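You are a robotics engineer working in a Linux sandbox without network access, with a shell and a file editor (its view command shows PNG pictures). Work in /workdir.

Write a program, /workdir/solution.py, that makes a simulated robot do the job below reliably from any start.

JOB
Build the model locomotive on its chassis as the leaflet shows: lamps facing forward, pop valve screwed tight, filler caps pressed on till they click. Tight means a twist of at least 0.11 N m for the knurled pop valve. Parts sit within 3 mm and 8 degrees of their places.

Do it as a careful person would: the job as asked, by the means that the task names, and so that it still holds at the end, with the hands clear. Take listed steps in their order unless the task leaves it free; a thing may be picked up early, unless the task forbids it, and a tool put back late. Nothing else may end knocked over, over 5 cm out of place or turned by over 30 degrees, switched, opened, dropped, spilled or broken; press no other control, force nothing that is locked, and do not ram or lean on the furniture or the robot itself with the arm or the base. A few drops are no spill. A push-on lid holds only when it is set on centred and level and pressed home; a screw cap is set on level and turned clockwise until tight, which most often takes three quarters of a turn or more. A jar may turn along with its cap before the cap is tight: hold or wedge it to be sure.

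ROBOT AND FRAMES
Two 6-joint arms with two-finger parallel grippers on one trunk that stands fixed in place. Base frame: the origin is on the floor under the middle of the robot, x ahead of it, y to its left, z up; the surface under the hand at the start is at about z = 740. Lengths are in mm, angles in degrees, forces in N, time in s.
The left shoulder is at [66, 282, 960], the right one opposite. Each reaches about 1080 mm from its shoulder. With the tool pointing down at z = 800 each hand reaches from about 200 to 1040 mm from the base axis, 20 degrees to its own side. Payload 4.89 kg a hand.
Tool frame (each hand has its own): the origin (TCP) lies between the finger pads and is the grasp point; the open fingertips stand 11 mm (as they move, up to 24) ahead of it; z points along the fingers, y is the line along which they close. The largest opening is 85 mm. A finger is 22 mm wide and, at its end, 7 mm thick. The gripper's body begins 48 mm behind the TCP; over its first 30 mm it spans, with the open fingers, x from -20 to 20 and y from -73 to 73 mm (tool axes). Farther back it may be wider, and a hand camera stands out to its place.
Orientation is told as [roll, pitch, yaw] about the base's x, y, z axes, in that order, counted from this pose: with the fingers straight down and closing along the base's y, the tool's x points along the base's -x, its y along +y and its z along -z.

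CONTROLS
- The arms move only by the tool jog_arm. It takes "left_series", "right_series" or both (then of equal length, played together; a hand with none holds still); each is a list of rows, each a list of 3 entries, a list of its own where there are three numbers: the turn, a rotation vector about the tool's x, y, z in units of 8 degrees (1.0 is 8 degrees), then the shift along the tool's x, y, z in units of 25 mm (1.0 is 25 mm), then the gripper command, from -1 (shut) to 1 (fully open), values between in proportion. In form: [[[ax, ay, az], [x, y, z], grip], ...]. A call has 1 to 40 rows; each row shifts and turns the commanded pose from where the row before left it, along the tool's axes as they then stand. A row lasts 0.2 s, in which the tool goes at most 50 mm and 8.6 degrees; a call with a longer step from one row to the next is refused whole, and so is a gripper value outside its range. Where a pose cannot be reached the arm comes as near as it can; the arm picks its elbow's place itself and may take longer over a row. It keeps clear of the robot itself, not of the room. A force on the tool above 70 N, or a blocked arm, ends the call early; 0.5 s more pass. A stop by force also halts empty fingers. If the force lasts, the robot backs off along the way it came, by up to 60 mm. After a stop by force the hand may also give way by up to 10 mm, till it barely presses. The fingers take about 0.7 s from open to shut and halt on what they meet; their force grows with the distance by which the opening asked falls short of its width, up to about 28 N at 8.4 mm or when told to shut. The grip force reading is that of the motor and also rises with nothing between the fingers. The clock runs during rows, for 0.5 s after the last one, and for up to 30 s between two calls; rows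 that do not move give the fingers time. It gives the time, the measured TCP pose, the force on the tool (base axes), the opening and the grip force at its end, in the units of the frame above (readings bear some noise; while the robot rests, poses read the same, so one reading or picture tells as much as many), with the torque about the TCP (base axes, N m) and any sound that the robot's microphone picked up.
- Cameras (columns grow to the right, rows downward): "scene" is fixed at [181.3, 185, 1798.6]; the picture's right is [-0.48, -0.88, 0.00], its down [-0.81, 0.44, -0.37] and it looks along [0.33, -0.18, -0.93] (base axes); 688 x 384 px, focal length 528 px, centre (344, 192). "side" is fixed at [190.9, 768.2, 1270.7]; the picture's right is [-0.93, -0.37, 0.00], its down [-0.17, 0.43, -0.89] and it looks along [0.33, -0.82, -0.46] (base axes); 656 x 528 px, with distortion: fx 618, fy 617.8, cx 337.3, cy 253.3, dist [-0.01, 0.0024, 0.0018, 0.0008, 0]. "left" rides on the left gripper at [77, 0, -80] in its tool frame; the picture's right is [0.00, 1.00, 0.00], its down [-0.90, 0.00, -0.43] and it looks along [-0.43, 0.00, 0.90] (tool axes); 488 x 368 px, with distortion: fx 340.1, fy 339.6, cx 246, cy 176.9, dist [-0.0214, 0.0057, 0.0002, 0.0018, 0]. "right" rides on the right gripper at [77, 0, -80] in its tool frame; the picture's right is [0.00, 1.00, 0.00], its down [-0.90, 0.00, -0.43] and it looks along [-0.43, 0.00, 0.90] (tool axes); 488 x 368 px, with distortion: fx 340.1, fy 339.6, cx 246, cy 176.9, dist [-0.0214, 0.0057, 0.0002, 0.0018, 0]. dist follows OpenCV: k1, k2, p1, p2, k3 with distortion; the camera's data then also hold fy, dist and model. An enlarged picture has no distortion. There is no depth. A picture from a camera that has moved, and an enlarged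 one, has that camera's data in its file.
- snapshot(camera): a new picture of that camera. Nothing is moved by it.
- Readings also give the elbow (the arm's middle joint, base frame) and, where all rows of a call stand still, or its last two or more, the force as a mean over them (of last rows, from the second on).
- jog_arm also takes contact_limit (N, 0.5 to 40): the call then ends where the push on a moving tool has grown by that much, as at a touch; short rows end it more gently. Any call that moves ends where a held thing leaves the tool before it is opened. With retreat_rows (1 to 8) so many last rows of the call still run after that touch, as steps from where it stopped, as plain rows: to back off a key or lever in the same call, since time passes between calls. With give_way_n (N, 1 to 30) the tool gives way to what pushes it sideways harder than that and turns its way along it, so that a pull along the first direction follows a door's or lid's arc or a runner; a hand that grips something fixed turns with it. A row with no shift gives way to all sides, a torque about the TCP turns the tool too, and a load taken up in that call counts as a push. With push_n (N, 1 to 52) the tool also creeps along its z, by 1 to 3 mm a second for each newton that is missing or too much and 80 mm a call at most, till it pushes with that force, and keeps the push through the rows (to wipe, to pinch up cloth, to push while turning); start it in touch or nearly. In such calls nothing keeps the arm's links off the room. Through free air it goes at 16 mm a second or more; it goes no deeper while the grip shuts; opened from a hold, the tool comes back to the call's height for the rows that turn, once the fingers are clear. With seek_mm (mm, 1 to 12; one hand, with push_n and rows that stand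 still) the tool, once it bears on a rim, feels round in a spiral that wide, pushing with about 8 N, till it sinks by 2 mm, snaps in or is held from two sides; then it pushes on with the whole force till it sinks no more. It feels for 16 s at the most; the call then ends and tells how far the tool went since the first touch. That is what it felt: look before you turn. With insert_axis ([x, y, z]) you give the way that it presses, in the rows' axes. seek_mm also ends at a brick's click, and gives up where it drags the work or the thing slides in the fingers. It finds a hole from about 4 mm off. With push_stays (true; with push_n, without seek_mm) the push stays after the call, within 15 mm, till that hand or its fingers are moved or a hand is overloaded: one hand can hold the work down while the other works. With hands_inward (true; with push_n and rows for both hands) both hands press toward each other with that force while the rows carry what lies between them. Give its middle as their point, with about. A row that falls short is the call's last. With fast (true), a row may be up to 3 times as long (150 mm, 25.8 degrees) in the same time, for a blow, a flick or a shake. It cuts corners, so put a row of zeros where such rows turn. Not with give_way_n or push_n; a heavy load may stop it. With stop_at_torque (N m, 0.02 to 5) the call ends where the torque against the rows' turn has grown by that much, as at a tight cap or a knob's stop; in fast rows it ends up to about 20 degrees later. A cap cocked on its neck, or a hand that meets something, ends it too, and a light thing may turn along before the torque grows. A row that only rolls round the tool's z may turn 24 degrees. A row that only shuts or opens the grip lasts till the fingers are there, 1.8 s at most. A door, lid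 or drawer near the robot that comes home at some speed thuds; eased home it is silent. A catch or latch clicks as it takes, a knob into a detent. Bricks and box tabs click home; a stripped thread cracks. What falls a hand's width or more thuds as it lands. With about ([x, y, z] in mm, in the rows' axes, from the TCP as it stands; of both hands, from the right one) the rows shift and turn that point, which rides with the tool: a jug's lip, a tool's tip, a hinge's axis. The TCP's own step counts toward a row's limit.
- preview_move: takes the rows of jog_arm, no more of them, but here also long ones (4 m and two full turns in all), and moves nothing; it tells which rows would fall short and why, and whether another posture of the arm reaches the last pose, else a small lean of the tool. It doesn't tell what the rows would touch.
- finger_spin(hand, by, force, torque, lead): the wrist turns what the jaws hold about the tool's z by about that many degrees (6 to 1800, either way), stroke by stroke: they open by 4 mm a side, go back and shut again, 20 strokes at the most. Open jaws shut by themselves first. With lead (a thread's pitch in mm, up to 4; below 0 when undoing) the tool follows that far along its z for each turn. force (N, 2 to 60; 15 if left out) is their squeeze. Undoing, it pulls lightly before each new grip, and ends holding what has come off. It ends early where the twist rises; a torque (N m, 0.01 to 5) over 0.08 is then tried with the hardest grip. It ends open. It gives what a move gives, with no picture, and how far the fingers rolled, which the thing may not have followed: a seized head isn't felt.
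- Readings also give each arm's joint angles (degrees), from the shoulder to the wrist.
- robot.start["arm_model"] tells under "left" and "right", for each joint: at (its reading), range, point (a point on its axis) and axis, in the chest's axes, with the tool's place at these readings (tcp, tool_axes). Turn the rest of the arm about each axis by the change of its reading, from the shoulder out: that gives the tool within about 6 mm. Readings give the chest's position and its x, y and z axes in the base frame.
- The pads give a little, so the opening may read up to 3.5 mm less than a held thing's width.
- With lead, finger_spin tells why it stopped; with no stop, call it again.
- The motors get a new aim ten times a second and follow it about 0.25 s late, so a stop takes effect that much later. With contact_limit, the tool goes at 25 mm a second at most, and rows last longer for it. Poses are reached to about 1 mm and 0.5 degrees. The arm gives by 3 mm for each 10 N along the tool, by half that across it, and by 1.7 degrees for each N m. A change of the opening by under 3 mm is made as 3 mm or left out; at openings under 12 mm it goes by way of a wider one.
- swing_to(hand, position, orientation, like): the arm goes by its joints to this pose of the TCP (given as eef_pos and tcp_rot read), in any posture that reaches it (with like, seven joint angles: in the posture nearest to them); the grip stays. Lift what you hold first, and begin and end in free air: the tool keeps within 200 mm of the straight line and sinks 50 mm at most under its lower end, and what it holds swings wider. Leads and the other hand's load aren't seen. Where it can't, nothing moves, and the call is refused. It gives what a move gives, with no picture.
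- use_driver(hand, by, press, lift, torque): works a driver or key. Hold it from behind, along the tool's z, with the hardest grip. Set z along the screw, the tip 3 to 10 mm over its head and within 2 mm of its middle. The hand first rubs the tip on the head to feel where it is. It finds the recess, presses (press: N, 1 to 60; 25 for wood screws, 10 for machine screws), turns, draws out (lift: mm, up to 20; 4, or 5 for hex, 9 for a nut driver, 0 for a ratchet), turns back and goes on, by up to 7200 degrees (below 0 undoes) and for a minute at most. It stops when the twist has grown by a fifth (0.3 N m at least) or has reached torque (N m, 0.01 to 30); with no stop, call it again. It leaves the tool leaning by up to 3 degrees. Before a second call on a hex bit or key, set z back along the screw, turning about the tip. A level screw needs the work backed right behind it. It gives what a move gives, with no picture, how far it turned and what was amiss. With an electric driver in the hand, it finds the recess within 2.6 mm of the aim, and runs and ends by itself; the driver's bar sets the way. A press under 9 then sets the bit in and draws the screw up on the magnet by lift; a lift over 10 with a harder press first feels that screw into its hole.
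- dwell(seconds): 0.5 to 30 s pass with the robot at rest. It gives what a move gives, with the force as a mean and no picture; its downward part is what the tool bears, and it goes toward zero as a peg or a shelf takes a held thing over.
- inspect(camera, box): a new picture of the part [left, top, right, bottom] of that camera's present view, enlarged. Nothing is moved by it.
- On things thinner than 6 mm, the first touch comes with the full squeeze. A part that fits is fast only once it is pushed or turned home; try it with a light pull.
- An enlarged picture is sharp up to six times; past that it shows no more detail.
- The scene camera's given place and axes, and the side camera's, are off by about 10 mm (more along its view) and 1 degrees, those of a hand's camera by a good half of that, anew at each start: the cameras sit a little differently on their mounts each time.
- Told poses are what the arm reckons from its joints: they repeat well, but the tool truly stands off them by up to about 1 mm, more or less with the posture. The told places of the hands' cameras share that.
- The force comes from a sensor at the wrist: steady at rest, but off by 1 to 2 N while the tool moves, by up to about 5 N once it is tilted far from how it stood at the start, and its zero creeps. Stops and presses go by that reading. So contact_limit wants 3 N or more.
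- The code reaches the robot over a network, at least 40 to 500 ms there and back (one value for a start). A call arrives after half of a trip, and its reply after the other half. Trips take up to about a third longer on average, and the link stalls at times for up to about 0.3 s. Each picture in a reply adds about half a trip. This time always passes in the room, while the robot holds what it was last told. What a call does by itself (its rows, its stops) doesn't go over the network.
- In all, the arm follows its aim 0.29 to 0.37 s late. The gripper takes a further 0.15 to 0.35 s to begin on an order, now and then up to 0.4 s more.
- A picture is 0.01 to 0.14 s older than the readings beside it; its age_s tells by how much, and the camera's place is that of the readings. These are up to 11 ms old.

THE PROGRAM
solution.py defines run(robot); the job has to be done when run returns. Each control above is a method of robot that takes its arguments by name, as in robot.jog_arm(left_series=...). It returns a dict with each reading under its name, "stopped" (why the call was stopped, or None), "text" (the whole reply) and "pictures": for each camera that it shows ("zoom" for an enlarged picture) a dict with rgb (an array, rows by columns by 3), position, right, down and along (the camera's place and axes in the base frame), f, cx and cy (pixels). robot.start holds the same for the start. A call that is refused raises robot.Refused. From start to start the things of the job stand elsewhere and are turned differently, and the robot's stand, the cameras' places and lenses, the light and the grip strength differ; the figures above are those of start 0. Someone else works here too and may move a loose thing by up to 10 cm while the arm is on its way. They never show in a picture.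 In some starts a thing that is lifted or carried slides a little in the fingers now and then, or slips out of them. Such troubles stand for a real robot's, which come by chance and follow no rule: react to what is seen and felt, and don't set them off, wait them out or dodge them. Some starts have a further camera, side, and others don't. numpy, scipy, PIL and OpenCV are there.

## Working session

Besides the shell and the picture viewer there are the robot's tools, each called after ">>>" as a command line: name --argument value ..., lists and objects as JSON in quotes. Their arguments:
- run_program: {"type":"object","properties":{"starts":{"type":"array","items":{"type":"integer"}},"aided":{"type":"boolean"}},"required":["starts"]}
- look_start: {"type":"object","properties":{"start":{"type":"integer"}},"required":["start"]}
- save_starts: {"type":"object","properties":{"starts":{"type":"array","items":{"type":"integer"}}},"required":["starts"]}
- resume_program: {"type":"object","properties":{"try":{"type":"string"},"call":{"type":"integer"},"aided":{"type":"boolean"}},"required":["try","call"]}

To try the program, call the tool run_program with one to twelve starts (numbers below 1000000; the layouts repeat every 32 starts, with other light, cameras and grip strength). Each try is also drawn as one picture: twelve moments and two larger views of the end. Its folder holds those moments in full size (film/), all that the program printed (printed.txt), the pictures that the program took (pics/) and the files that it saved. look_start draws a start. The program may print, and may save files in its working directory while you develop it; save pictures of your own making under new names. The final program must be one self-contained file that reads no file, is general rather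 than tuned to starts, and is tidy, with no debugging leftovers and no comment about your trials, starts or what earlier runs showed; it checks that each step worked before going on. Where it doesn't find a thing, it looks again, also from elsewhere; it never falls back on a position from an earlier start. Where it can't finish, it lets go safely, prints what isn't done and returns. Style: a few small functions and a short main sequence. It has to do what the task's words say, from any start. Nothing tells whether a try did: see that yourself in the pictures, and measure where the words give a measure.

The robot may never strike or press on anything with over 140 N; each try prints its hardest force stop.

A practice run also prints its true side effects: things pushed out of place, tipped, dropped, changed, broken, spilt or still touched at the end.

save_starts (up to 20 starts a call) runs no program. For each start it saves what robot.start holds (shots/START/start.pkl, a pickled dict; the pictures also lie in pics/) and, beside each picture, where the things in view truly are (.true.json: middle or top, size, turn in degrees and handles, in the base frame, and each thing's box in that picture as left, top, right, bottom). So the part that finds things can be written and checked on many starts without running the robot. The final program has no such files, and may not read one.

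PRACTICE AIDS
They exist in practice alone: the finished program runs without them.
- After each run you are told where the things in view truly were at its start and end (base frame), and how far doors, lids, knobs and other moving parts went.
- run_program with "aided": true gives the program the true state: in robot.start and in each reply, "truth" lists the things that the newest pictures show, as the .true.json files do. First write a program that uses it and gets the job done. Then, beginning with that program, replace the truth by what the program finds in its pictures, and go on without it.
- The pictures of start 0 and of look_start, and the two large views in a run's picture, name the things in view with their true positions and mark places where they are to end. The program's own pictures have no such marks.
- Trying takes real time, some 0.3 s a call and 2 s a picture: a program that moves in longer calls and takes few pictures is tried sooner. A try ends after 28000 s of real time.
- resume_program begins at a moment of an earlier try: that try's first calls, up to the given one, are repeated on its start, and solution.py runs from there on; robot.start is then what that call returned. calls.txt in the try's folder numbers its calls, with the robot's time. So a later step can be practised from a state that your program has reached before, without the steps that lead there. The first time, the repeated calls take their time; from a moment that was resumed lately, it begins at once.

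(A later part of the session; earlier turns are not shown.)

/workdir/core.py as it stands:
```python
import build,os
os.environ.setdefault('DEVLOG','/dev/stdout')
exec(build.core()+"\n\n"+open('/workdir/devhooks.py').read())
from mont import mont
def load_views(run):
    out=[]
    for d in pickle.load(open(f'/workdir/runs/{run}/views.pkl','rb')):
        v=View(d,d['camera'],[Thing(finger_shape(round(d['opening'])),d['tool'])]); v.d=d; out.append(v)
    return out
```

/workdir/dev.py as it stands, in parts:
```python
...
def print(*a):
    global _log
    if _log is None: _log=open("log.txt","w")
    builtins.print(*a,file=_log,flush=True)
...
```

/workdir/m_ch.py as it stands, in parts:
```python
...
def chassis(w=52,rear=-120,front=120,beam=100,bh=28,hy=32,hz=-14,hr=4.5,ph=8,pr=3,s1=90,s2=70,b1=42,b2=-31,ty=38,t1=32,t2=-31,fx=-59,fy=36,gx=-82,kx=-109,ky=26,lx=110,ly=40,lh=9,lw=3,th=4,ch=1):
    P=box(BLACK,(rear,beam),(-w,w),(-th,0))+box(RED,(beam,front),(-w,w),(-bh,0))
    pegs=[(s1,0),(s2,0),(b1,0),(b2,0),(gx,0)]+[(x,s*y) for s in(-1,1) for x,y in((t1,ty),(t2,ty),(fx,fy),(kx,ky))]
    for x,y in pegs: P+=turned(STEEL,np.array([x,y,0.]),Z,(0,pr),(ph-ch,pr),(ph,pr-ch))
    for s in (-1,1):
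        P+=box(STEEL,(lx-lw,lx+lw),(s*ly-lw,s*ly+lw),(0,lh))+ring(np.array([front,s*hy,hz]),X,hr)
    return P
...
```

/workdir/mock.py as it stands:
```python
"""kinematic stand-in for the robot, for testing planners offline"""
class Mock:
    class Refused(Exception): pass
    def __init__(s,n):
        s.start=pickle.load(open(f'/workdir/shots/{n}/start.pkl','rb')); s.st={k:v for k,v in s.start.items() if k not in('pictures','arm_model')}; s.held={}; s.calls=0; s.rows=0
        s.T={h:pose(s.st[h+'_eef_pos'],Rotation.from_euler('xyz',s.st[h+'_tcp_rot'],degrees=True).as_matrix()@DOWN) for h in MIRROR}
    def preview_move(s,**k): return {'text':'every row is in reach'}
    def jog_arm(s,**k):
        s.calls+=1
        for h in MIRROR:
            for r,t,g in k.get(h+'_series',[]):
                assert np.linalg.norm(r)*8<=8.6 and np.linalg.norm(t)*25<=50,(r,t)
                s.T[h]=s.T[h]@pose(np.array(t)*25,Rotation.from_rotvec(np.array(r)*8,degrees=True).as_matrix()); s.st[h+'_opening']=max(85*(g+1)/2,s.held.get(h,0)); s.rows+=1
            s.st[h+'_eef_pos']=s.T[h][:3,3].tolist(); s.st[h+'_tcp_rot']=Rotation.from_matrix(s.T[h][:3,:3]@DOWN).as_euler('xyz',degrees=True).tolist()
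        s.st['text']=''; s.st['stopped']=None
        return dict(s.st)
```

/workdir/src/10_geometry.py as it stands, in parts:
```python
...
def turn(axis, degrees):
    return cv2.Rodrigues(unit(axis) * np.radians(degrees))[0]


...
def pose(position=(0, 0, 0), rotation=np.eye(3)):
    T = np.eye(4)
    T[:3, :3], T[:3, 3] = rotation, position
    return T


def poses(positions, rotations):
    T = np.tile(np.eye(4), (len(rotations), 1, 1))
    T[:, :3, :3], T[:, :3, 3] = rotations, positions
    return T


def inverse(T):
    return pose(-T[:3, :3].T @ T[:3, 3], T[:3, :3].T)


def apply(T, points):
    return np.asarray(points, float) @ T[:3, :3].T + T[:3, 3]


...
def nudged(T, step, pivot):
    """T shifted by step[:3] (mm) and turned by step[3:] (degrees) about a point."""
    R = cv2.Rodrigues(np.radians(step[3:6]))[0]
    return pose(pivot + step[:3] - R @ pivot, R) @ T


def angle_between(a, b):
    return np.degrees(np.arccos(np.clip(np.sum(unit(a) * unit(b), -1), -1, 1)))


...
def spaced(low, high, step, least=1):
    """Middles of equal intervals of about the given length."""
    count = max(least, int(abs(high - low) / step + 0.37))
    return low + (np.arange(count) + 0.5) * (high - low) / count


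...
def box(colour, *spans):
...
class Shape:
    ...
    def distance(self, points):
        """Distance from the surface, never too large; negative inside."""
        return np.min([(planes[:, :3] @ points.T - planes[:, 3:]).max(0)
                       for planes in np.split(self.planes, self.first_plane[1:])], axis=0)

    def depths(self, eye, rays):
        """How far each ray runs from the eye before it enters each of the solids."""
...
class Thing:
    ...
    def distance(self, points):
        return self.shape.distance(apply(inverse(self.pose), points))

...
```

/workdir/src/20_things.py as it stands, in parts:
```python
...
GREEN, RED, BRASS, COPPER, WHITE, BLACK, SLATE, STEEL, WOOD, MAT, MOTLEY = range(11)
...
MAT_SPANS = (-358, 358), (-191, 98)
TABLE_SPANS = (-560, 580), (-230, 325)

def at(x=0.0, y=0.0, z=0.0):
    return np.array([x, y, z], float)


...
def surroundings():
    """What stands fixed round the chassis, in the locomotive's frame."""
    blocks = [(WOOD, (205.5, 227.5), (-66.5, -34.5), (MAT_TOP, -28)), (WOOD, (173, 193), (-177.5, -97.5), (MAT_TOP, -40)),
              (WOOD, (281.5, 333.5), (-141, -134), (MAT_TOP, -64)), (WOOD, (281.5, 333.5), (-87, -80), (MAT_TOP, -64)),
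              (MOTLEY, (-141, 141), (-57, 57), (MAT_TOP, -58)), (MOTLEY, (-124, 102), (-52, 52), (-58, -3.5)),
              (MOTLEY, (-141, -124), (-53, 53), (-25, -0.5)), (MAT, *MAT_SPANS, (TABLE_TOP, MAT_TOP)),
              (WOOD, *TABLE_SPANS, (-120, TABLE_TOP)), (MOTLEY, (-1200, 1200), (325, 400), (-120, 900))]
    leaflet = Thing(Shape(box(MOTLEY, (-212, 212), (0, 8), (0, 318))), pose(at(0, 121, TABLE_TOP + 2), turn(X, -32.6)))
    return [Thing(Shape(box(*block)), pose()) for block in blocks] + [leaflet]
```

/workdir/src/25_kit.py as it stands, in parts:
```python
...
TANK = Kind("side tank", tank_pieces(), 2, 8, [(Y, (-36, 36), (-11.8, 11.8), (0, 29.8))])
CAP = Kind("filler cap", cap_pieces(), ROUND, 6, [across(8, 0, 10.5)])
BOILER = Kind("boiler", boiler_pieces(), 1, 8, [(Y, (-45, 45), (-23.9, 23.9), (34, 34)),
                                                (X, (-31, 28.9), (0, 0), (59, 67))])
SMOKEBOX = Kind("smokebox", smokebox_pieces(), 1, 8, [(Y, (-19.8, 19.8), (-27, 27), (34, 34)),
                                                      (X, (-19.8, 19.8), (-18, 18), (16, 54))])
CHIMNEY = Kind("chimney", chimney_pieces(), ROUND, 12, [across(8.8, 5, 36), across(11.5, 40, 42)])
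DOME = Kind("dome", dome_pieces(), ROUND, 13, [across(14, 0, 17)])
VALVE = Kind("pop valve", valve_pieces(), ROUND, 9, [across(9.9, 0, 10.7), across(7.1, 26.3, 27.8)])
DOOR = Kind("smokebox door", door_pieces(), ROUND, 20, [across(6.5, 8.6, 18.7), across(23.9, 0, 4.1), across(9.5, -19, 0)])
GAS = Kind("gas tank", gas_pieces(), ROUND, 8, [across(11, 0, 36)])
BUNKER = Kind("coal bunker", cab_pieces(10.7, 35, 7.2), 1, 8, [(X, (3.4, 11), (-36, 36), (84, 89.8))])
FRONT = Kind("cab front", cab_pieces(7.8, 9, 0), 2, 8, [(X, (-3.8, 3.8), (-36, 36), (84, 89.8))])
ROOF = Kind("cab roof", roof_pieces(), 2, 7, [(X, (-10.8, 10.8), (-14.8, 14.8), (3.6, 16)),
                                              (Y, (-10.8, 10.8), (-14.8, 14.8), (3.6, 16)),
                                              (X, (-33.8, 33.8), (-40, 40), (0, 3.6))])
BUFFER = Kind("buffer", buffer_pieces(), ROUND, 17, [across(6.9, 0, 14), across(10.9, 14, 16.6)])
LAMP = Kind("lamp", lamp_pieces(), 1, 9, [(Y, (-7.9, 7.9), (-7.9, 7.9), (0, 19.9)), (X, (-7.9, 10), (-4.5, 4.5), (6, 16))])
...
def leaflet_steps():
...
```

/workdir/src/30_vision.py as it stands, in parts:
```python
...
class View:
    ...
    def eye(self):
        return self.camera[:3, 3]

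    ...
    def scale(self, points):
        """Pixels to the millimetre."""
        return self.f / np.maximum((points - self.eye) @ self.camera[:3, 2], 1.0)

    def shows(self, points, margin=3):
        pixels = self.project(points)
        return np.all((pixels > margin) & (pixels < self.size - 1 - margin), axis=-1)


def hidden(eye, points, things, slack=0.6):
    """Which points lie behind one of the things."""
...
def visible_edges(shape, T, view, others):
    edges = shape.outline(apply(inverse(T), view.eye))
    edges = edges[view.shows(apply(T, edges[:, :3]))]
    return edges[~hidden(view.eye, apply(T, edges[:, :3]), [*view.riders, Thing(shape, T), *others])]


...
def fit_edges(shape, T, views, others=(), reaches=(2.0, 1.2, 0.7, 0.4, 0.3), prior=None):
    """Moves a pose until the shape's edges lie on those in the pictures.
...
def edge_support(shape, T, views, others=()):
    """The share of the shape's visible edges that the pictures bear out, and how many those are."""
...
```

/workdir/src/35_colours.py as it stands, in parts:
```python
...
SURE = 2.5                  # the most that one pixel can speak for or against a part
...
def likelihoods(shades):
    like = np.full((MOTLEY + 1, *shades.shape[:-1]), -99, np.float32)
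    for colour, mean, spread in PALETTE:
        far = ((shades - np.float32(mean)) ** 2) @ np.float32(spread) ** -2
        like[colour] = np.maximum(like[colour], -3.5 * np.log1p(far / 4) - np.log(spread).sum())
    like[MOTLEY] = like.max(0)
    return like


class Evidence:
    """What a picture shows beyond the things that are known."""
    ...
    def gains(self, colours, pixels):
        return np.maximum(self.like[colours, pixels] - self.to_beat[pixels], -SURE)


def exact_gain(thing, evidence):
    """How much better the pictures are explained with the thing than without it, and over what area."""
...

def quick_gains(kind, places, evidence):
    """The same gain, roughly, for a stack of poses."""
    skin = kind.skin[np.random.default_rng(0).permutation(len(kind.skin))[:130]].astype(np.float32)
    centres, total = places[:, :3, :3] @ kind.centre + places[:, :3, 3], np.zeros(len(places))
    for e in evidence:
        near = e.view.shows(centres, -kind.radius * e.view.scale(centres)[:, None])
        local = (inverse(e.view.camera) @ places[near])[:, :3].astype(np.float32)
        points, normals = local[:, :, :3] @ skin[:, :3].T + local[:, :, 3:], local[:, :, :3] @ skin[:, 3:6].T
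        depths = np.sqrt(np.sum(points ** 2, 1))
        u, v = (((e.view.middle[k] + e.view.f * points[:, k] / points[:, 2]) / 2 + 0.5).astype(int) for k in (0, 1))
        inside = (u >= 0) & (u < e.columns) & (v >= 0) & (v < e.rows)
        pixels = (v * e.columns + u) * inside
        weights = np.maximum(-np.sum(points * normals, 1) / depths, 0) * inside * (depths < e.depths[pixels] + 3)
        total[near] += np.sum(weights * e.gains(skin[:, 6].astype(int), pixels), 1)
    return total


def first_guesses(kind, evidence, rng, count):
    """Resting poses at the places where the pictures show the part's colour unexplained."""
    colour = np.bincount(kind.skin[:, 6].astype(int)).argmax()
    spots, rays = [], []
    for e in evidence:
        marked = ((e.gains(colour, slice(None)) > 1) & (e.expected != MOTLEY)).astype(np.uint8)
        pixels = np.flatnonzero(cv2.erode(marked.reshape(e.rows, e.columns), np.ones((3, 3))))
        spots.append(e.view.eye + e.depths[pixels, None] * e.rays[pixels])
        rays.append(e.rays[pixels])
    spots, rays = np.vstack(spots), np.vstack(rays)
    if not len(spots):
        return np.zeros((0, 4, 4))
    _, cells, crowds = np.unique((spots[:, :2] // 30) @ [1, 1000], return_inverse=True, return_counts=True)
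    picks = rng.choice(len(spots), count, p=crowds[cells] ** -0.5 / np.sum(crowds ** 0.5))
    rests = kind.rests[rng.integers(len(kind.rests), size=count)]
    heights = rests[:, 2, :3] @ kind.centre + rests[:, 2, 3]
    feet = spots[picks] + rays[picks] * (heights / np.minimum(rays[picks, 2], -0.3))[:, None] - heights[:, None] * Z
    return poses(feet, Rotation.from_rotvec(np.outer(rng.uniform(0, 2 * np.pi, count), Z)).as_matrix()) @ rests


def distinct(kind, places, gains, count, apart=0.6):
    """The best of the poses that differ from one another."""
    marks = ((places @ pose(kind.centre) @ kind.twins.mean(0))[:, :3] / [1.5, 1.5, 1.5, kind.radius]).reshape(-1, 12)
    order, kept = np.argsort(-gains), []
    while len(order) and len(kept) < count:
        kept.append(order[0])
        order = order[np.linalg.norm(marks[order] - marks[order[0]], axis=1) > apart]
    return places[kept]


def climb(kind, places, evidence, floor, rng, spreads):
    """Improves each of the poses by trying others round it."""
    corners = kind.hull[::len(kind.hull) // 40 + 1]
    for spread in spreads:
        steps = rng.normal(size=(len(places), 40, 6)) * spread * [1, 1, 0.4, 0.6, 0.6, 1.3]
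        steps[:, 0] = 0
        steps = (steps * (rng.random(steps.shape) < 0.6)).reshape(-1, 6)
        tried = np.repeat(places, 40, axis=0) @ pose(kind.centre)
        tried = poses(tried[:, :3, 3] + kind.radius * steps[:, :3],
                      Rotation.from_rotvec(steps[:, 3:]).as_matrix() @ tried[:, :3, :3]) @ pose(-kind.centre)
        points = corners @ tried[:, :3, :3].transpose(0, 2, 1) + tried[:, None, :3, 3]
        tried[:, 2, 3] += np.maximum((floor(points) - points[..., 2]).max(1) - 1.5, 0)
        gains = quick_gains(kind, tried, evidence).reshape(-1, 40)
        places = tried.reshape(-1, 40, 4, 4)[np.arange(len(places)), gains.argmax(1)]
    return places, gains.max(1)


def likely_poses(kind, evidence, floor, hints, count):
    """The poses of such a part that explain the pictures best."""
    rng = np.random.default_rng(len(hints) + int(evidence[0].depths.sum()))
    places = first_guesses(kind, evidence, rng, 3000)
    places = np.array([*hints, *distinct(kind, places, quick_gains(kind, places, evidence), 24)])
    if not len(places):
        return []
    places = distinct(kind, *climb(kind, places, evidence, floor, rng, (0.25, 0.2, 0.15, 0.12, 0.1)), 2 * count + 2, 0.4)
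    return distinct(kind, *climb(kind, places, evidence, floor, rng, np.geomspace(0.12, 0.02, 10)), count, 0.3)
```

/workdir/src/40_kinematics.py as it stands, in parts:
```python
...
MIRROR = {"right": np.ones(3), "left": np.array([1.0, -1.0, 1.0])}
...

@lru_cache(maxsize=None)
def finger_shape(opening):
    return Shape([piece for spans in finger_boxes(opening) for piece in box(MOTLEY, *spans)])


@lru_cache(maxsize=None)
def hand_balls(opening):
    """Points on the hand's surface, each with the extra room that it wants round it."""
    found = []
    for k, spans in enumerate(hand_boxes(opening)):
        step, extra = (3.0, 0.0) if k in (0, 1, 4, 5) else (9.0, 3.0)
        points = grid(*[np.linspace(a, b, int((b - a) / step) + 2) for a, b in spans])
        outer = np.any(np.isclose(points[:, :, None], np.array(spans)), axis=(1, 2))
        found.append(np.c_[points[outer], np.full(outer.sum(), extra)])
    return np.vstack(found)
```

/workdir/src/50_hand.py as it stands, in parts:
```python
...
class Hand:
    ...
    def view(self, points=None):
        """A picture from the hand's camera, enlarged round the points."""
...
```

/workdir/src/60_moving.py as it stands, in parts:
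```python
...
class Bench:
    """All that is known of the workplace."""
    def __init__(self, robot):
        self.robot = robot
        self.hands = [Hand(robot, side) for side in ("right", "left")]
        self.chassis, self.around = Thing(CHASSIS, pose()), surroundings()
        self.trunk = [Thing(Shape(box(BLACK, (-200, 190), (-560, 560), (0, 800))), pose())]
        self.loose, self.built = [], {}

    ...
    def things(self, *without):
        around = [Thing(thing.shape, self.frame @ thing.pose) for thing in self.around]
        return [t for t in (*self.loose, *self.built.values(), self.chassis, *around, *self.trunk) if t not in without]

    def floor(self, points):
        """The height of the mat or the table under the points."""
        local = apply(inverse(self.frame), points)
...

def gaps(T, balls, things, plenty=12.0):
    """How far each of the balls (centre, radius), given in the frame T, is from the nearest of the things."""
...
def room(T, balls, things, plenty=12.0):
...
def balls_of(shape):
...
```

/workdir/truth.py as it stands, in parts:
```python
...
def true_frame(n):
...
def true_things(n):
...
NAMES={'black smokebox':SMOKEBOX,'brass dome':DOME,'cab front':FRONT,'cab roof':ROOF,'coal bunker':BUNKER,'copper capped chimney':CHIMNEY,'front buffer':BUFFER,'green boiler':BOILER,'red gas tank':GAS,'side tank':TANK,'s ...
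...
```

View /workdir/v/a.png

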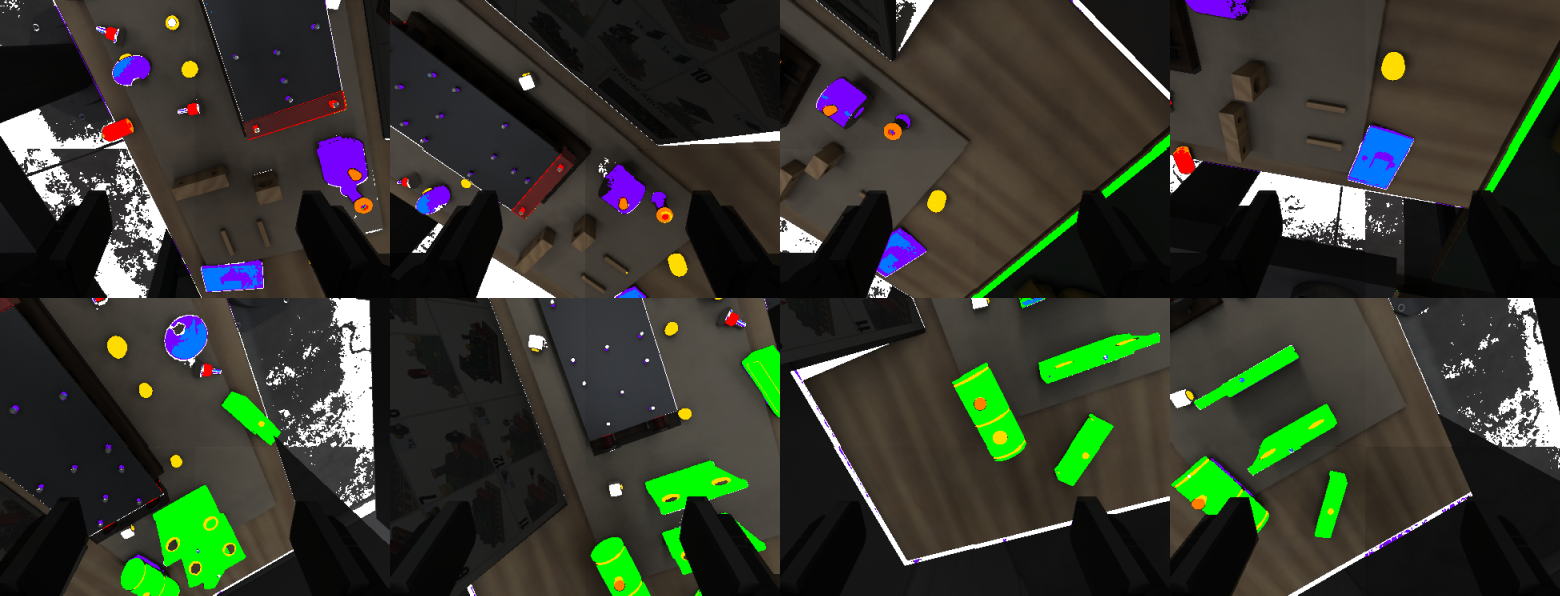

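```bash
cd /workdir; python3 - <<'E'
s=open('src/20_things.py').read()
s=s.replace("TABLE_SPANS = (-560, 580), (-230, 325)","TABLE_SPANS = (-548, 548), (-229, 314)").replace("(-1200, 1200), (325, 400)","(-1200, 1200), (316, 400)")
s=s.replace("box(MOTLEY, (-212, 212), (0, 8), (0, 318))","box(MOTLEY, (-214, 214), (-1, 180), (0, 319))")
open('src/20_things.py','w').write(s)
s=open('src/60_moving.py').read()
s=s.replace("box(BLACK, (-200, 190)","box(MOTLEY, (-200, 190)")
open('src/60_moving.py','w').write(s)
E
cat > src/72_finding.py <<'E'
LARGEST_FIRST = [BOILER, BUNKER, FRONT, ROOF, TANK, SMOKEBOX, DOOR, GAS, DOME, CHIMNEY, VALVE, BUFFER, LAMP, CAP]
IN_HOLDER = pose(at(228.5, -50.5, -44), turn(Y, 90))            # where the smokebox door is kept


@dataclass
class Sighting:
    part: Thing
    support: float          # the share of its edges that the pictures bear out
    match: float            # how well its colours agree, up to 1
    merit: float


def sighting(kind, T, evidence, others):
    """Fits a part to the pictures from a first guess and rates the result."""
    centre = apply(T, kind.centre)
    evidence = [e for e in evidence if e.view.shows(centre, -kind.radius * e.view.scale(centre))]
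    views = [e.view for e in evidence]
    others = [other for other in others if np.linalg.norm(other.centre - centre) < other.shape.radius + kind.radius + 120]
    part = Thing(kind, fit_edges(kind, T, views, others, prior=(T, 0.3 * np.eye(6))))
    support = edge_support(kind, part.pose, views, others)[0]
    gain, area = exact_gain(part, evidence)
    buried = np.mean(gaps(part.pose, balls_of(kind), others, 1.0) < -3)
    return Sighting(part, support, gain / max(area, 1) / SURE, max(gain, 0) * support * (buried < 0.08))


def locate(bench, kind, evidence, hints=(), without=None):
    """The best sighting of such a part among what the pictures leave unexplained, or None."""
    others = bench.things(without)
    hints = [*hints, *[bench.frame @ IN_HOLDER] * (kind is DOOR)]
    found = [sighting(kind, T, evidence, others) for T in likely_poses(kind, evidence, bench.floor, hints, 4)]
    best = max(found, key=lambda s: s.merit, default=None)
    rng = np.random.default_rng(0)
    for _ in range(6):
        if best and best.merit > 0 and best.support < 0.62:
            again = sighting(kind, nudged(best.part.pose, rng.normal(size=6) * [3, 3, 1.5, 4, 4, 4], best.part.centre), evidence, others)
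            best = max(best, again, key=lambda s: s.merit)
    return best
E
cat > t12.py <<'E'
import sys
from core import *
exec(open('truth.py').read()); exec(open('mock.py').read())
for run in sys.argv[1:]:
    n=int(run.split('start')[1]); V0=load_views(run); V=V0[6:22]+V0[28:]; F=V[-1].d['frame']; off=F[:3,3]-true_frame(n)[:3,3]
    bench=Bench(Mock(n)); bench.chassis.pose=F
    casts={s:Evidence(V0[0 if s=='right' else 22],bench.things()).cast for s in MIRROR}
    E=[Evidence(v,bench.things(),casts[v.d['side']]) for v in V]; TT=true_things(n); kinds=[s.kind for s in leaflet_steps()]; print(run)
    for k in LARGEST_FIRST:
      for _ in range(kinds.count(k)):
        t0=time.time(); s=locate(bench,k,E)
        if not s: print(k.name,'none'); continue
        th=s.part; d=[np.linalg.norm(np.array(t['centre'])+off-th.centre) for t in TT]; i=np.argmin(d); t=TT[i]
        tilt=angle_between(th.pose[:3,2],Z); yaw=np.degrees(np.arctan2(th.pose[1,0],th.pose[0,0])); per=360/len(k.twins); dy=(yaw-t['yaw']+per/2)%per-per/2
        print('  %-15s sup %.2f match %.2f merit %6.0f  d %5.1f %s tilt %3.0f/%3.0f dyaw %4.0f  %.1fs'%(k.name,s.support,s.match,s.merit,d[i],'' if NAMES[t['name']] is k else t['name'],tilt,t['tilt'],dy*(per>20),time.time()-t0))
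        bench.loose.append(th)
        for e in E: e.add(th)
E
export OMP_NUM_THREADS=1 OPENBLAS_NUM_THREADS=1; (python3 t12.py 014_start0 014_start3 > v/o1.txt 2>&1 &) ; python3 t12.py 014_start1; sleep 50; cat v/o1.txt
```

```text
014_start1
  boiler          sup 0.76 match 0.84 merit  27102  d   0.7  tilt   1/  0 dyaw    0  2.4s
  coal bunker     sup 0.44 match 0.67 merit  11273  d   5.2 cab front tilt   3/  0 dyaw  180  2.4s
  cab front       sup 0.41 match 0.72 merit   9323  d   5.3 coal bunker tilt   7/  0 dyaw    2  2.3s
  cab roof        sup 0.67 match 0.87 merit  18439  d  10.5  tilt 164/ 14 dyaw    0  1.0s
  side tank       sup 0.81 match 0.96 merit  12803  d   0.5  tilt   0/  0 dyaw    0  0.7s
  side tank       sup 0.88 match 0.94 merit   6604  d   6.4  tilt 179/  0 dyaw   -0  0.7s
  smokebox        sup 0.76 match 0.63 merit  14598  d   0.4  tilt   0/  0 dyaw   -0  1.2s
  smokebox door   sup 0.78 match 0.48 merit   2661  d   0.5  tilt  52/ 59 dyaw    0  0.7s
  gas tank        sup 0.77 match 0.92 merit   3034  d   1.3  tilt   0/  0 dyaw   -0  0.9s
  dome            sup 0.77 match 0.93 merit   4642  d   1.0  tilt   3/  0 dyaw    0  1.0s
  chimney         sup 0.84 match 0.60 merit   4659  d   0.6  tilt   0/  0 dyaw   -0  0.7s
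  pop valve       sup 0.70 match 0.87 merit   3356  d  93.7 tank filler cap tilt  89/  0 dyaw   -0  0.8s
  buffer          sup 0.62 match 0.47 merit    808  d   0.2  tilt  80/ 28 dyaw    0  0.6s
  buffer          sup 0.45 match 0.22 merit    355  d   4.5  tilt  92/150 dyaw    0  1.0s
  lamp            sup 0.65 match 0.47 merit   1119  d   4.3  tilt 177/  0 dyaw   -2  0.9s
  lamp            sup 0.67 match 0.34 merit    573  d   4.0  tilt  86/ 90 dyaw  -41  0.8s
  filler cap      sup 0.75 match 0.85 merit   1425  d   1.2  tilt 179/  0 dyaw    0  0.9s
  filler cap      sup 0.83 match 0.86 merit   1504  d  57.7  tilt 178/  0 dyaw   -0  0.9s
```

```bash
cd /workdir; cat v/o1.txt
```

```text
014_start0
  boiler          sup 0.54 match 0.39 merit  11772  d   3.0  tilt 133/  0 dyaw    1  7.4s
  coal bunker     sup 0.62 match 0.82 merit  20247  d   0.9  tilt   0/  0 dyaw    0  3.8s
  cab front       sup 0.75 match 0.72 merit  18576  d   1.2  tilt   0/  0 dyaw   -0  1.6s
  cab roof        sup 0.63 match 0.75 merit  18092  d   1.3  tilt   7/  7 dyaw    0  0.9s
  side tank       sup 0.85 match 0.88 merit  13328  d   1.0  tilt   0/  0 dyaw   -0  0.8s
  side tank       sup 0.87 match 0.91 merit  10570  d   5.7  tilt 166/ 15 dyaw   -1  0.6s
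  smokebox        sup 0.70 match 0.69 merit  12458  d   0.6  tilt   0/  0 dyaw    0  1.1s
  smokebox door   sup 0.73 match 0.49 merit   4229  d   0.4  tilt  53/ 42 dyaw   -0  1.1s
  gas tank        sup 0.79 match 0.38 merit   1554  d   0.9  tilt  90/ 90 dyaw    0  0.8s
  dome            sup 0.67 match 0.92 merit   3992  d   1.3  tilt   2/  0 dyaw    0  0.7s
  chimney         sup 0.75 match 0.50 merit   2423  d   1.3  tilt   0/  0 dyaw   -0  0.8s
  pop valve       sup 0.75 match 0.97 merit   1518  d  54.3 front buffer tilt   1/ 27 dyaw   -0  1.4s
  buffer          sup 0.58 match -0.06 merit      0  d   1.6  tilt  79/ 27 dyaw    0  1.6s
  buffer          sup 0.65 match 0.30 merit    153  d  15.9 smokebox door tilt  61/ 42 dyaw   -0  1.4s
  lamp            sup 0.75 match 0.69 merit   1812  d   3.7  tilt 177/  0 dyaw    0  0.9s
  lamp            sup 0.66 match 0.63 merit   1003  d   5.2  tilt 175/  0 dyaw   -1  1.1s
  filler cap      sup 0.80 match 0.66 merit    990  d  77.4 smokebox door tilt 177/ 42 dyaw   -0  0.7s
  filler cap      sup 0.82 match 0.87 merit    913  d   1.0  tilt 179/  0 dyaw   -0  0.6s
014_start3
  boiler          sup 0.47 match 0.40 merit  10510  d   4.0  tilt  90/  0 dyaw   -0  7.1s
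  coal bunker     sup 0.61 match 0.81 merit  19283  d   1.3  tilt   1/  0 dyaw   -0  4.1s
  cab front       sup 0.63 match 0.69 merit  15307  d   2.2  tilt   2/  0 dyaw   -0  2.1s
  cab roof        sup 0.70 match 0.55 merit  15477  d  10.0  tilt 167/ 14 dyaw    0  2.3s
  side tank       sup 0.81 match 0.97 merit  15539  d   2.0  tilt   0/  0 dyaw   -0  1.3s
  side tank       sup 0.81 match 0.96 merit  14147  d   1.0  tilt   1/  0 dyaw   -0  1.4s
  smokebox        sup 0.22 match 0.21 merit   1104  d  22.3 cab roof tilt 113/ 14 dyaw  106  2.9s
  smokebox door   sup 0.64 match 0.37 merit   2423  d   1.2  tilt  53/ 41 dyaw    0  1.6s
  gas tank        sup 0.89 match 0.77 merit    766  d   2.8  tilt 173/  0 dyaw    0  0.8s
  dome            sup 0.59 match 0.87 merit   4116  d   1.9  tilt   2/  0 dyaw   -0  2.3s
  chimney         sup 0.63 match 0.44 merit   1893  d   2.6  tilt   1/  0 dyaw    0  1.0s
  pop valve       sup 0.86 match 0.93 merit   1908  d  63.7 tank filler cap tilt  90/  0 dyaw   -0  1.0s
  buffer          sup 0.61 match 0.26 merit    561  d   2.7  tilt  78/ 13 dyaw    0  1.6s
  buffer          sup 0.63 match 0.11 merit    249  d   1.4  tilt  78/ 17 dyaw    0  0.9s
  lamp            sup 0.52 match 0.31 merit    448  d   2.3  tilt  75/  0 dyaw -180  1.8s
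  lamp            sup 0.49 match 0.38 merit    292  d   0.9  tilt  89/  0 dyaw    2  1.4s
  filler cap      sup 0.71 match 0.83 merit   1140  d   1.1  tilt 174/  0 dyaw   -0  0.9s
  filler cap      sup 0.47 match 0.76 merit      0  d  35.1 green boiler tilt 130/  0 dyaw    0  0.7s
```

```bash
cd /workdir; python3 - <<'E'
s=open('src/35_colours.py').read()
s=s.replace("-3.5 * np.log1p(far / 4) - np.log(spread).sum())","-3.5 * np.log1p(far / 4) - 0.3 * np.log(spread).sum())")
old=s[s.index("def quick_gains"):s.index("def first_guesses")]
new='''@lru_cache(maxsize=None)
def probes(kind):
    """Points and colours on the part, directions all round it, and the area that each point shows to each."""
    colours = kind.skin[:, 6].astype(int)
    chances = np.bincount(colours)[colours] ** -0.5
    chances = np.minimum(chances * 200 / chances.sum(), 1)
    picks = np.flatnonzero(np.diff(np.cumsum(np.r_[0, chances]) // 1))
    skin, heights, angles = kind.skin[picks], spaced(-1, 1, 0.01), np.arange(200) * 2.4
    sides = np.c_[np.sqrt(1 - heights ** 2)[:, None] * np.c_[np.cos(angles), np.sin(angles)], heights]
    seen = [~hidden(kind.centre + 400 * side, skin[:, :3], [Thing(kind, pose())]) for side in sides]
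    areas = np.maximum(sides @ skin[:, 3:6].T, 0) * seen / chances[picks]
    return skin[:, :3].astype(np.float32), colours[picks], sides, areas.astype(np.float32)


def quick_gains(kind, places, evidence):
    """The same gain, roughly, for a stack of poses."""
    skin, colours, sides, areas = probes(kind)
    centres, total = places[:, :3, :3] @ kind.centre + places[:, :3, 3], np.zeros(len(places))
    for e in evidence:
        near = e.view.shows(centres, -kind.radius * e.view.scale(centres)[:, None])
        if near.any():
            local = (inverse(e.view.camera) @ places[near])[:, :3].astype(np.float32)
            points = local[:, :, :3] @ skin.T + local[:, :, 3:]
            u, v = (((e.view.middle[k] + e.view.f * points[:, k] / points[:, 2]) / 2 + 0.5).astype(int) for k in (0, 1))
            inside = (u >= 0) & (u < e.columns) & (v >= 0) & (v < e.rows)
            pixels = (v * e.columns + u) * inside
            shown = areas[(np.einsum("ni,nij->nj", e.view.eye - centres[near], places[near, :3, :3]) @ sides.T).argmax(1)]
            in_front = np.sum(points ** 2, 1) < (e.depths[pixels] + 3) ** 2
            total[near] += np.sum(shown * inside * in_front * e.gains(colours, pixels), 1)
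    return total


'''
s=s.replace(old,new)
old=s[s.index("def distinct"):s.index("def climb")]
new='''def distinct(kind, places, gains, count, apart):
    """The best of the poses that differ from one another, not all at one spot."""
    marks = ((places @ pose(kind.centre) @ kind.twins.mean(0))[:, :3] / [1.5, 1.5, 1.5, kind.radius]).reshape(-1, 12)
    merits, kept = gains - gains.min() * (gains.max() <= 0) + 1e-6, []
    while merits.max() > 0 and len(kept) < count:
        kept.append(merits.argmax())
        offsets = marks - marks[kept[-1]]
        merits[np.linalg.norm(offsets[:, 3::4], axis=1) < 1] *= 0.94
        merits[np.linalg.norm(offsets, axis=1) < apart] = 0
    return places[kept]


'''
s=s.replace(old,new)
old=s[s.index("def likely_poses"):]
new='''def refined(kind, places, evidence, floor, rng, count):
    """The few poses, starting from these, that explain the pictures best."""
    places = distinct(kind, places, quick_gains(kind, places, evidence), 20, 0.5)
    places = distinct(kind, *climb(kind, places, evidence, floor, rng, (0.22, 0.17, 0.13, 0.1)), 2 * count + 1, 0.4)
    return distinct(kind, *climb(kind, places, evidence, floor, rng, np.geomspace(0.1, 0.015, 9)), count, 0.3)
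'''
s=s.replace(old,new)
open('src/35_colours.py','w').write(s)

s=open('src/30_vision.py').read()
s=s.replace('''    edges = edges[view.shows(apply(T, edges[:, :3]))]
''','''    edges = edges[view.shows(apply(T, edges[:, :3]))]
    edges = edges[::len(edges) // 700 + 1]
''')
open('src/30_vision.py','w').write(s)

s=open('src/72_finding.py').read()
old=s[s.index("def sighting"):]
new='''def sighting(bench, kind, T, evidence, others):
    """Fits a part to the pictures from a first guess and rates the result."""
    centre = apply(T, kind.centre)
    evidence = [e for e in evidence if e.view.shows(centre, -kind.radius * e.view.scale(centre))]
    views = [e.view for e in evidence]
    others = [other for other in others if other.distance(centre[None])[0] < kind.radius + 100]
    part = Thing(kind, fit_edges(kind, T, views, others, prior=(T, 0.3 * np.eye(6))))
    support = edge_support(kind, part.pose, views, others)[0]
    gain, area = exact_gain(part, evidence)
    gap = room(part.pose, balls_of(kind), others)
    belief = np.exp(-(max(abs(gap) - 1.5, 0) / 6) ** 2) * (1.0 if part.pose[2, 2] > 0.9 else 0.93)
    return Sighting(part, support, gain / max(area, 1) / SURE, max(gain, 0) * support * belief)


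def turned_round(part, floor):
    """Other ways in which the part might lie at the same place."""
    kind, foot = part.shape, at(*part.centre[:2], floor(part.centre))
    flips = Rotation.create_group("O").as_matrix()
    return np.concatenate([part.pose @ pose(kind.centre) @ poses(O, flips) @ pose(-kind.centre),
                           *[pose(foot, turn(Z, yaw)) @ kind.rests for yaw in range(0, 360, 15)]])


def locate(bench, kind, evidence, hints=(), without=None):
    """The best sighting of such a part among what the pictures leave unexplained, or None."""
    others, rng = bench.things(without), np.random.default_rng(int(evidence[0].depths.sum()))
    hints = [*hints, *[bench.frame @ IN_HOLDER] * (kind is DOOR)]

    def best_of(places, *rivals):
        return max([*rivals, *[sighting(bench, kind, T, evidence, others) for T in places]], key=lambda s: s.merit)

    places = np.array([*hints, *first_guesses(kind, evidence, rng, 3000)])
    if not len(places):
        return None
    best = best_of([*hints, *refined(kind, places, evidence, bench.floor, rng, 3)])
    best = best_of(refined(kind, turned_round(best.part, bench.floor), evidence, bench.floor, rng, 4), best)
    for _ in range(5):
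        if best.merit > 0 and best.support < 0.62:
            best = best_of([nudged(best.part.pose, rng.normal(size=6) * [3, 3, 1.5, 4, 4, 4], best.part.centre)], best)
    return best
'''
s=s.replace(old,new)
open('src/72_finding.py','w').write(s)
s=open('t12.py').read()
s=s.replace("""        print('  %-15s""","""        bad=(k is not VALVE and d[i]>3 and not(k is CAP and d[i]>25)) or (k not in(DOOR,BUFFER,VALVE) and d[i]<25 and abs(tilt-t['tilt'])>8) or (abs(dy)*(per>20)>8 and t['tilt']<45) or s.support<.55 or s.match<.4
        if bad or os.environ.get('ALL'): print('  %-15s""").replace("print(run)","print(run); t00=time.time()")+"    print('  time',round(time.time()-t00))\n"
open('t12.py','w').write(s)
E
export OMP_NUM_THREADS=1 OPENBLAS_NUM_THREADS=1; python3 t12.py 014_start0 014_start3 > v/o1.txt 2>&1 & ALL=1 python3 t12.py 014_start1; wait; cat v/o1.txt
```

```text
014_start1
  boiler          sup 0.78 match 0.85 merit  27933  d   0.9  tilt   0/  0 dyaw    0  4.7s
  coal bunker     sup 0.70 match 0.83 merit  20533  d   0.8  tilt   0/  0 dyaw    0  3.1s
  cab front       sup 0.68 match 0.87 merit  20094  d   1.1  tilt   0/  0 dyaw    0  2.7s
  cab roof        sup 0.78 match 0.85 merit  20584  d   0.5  tilt  13/ 14 dyaw    0  1.7s
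  side tank       sup 0.81 match 0.98 merit  13045  d   0.5  tilt   0/  0 dyaw    0  1.4s
  side tank       sup 0.86 match 0.99 merit   6575  d   0.5  tilt   1/  0 dyaw   -0  1.0s
  smokebox        sup 0.76 match 0.71 merit  16398  d   0.4  tilt   0/  0 dyaw   -0  2.2s
  smokebox door   sup 0.78 match 0.51 merit   2663  d   0.5  tilt  52/ 59 dyaw   -0  1.0s
  gas tank        sup 0.77 match 0.93 merit   3101  d   1.3  tilt   0/  0 dyaw    0  1.5s
  dome            sup 0.77 match 0.95 merit   4776  d   1.1  tilt   2/  0 dyaw    0  1.6s
  chimney         sup 0.85 match 0.64 merit   5005  d   0.7  tilt   0/  0 dyaw    0  0.6s
  pop valve       sup 0.71 match 0.89 merit   3241  d  93.7 tank filler cap tilt  89/  0 dyaw   -0  1.7s
  buffer          sup 0.70 match 0.53 merit    980  d   0.9  tilt  76/ 28 dyaw   -0  1.2s
  buffer          sup 0.12 match 0.06 merit     27  d 156.1  tilt  24/ 28 dyaw   -0  2.4s
  lamp            sup 0.66 match 0.51 merit   1222  d   0.8  tilt   1/  0 dyaw   -1  1.3s
  lamp            sup 0.85 match 0.57 merit   1128  d   0.5  tilt  88/ 90 dyaw   90  0.5s
  filler cap      sup 0.84 match 0.89 merit   1454  d  57.8  tilt 180/  0 dyaw   -0  1.3s
  filler cap      sup 0.75 match 0.88 merit   1375  d   1.2  tilt 180/  0 dyaw   -0  1.5s
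  time 33
014_start0
  buffer          sup 0.15 match 0.10 merit     37  d 115.3 white head lamp tilt  13/  0 dyaw    0  1.5s
  buffer          sup 0.07 match 0.03 merit      8  d  87.0 white head lamp tilt   2/  0 dyaw    0  1.6s
  filler cap      sup 0.82 match 0.90 merit    881  d   0.9  tilt 179/  0 dyaw    0  1.0s
  time 32
014_start3
  buffer          sup 0.17 match 0.41 merit    226  d  25.1 cab roof tilt  24/ 14 dyaw   -0  1.5s
  buffer          sup 0.26 match 0.31 merit    285  d  44.2 cab roof tilt  38/ 14 dyaw    0  1.3s
  filler cap      sup 0.71 match 0.85 merit   1092  d   1.0  tilt 174/  0 dyaw    0  0.8s
  time 26
```

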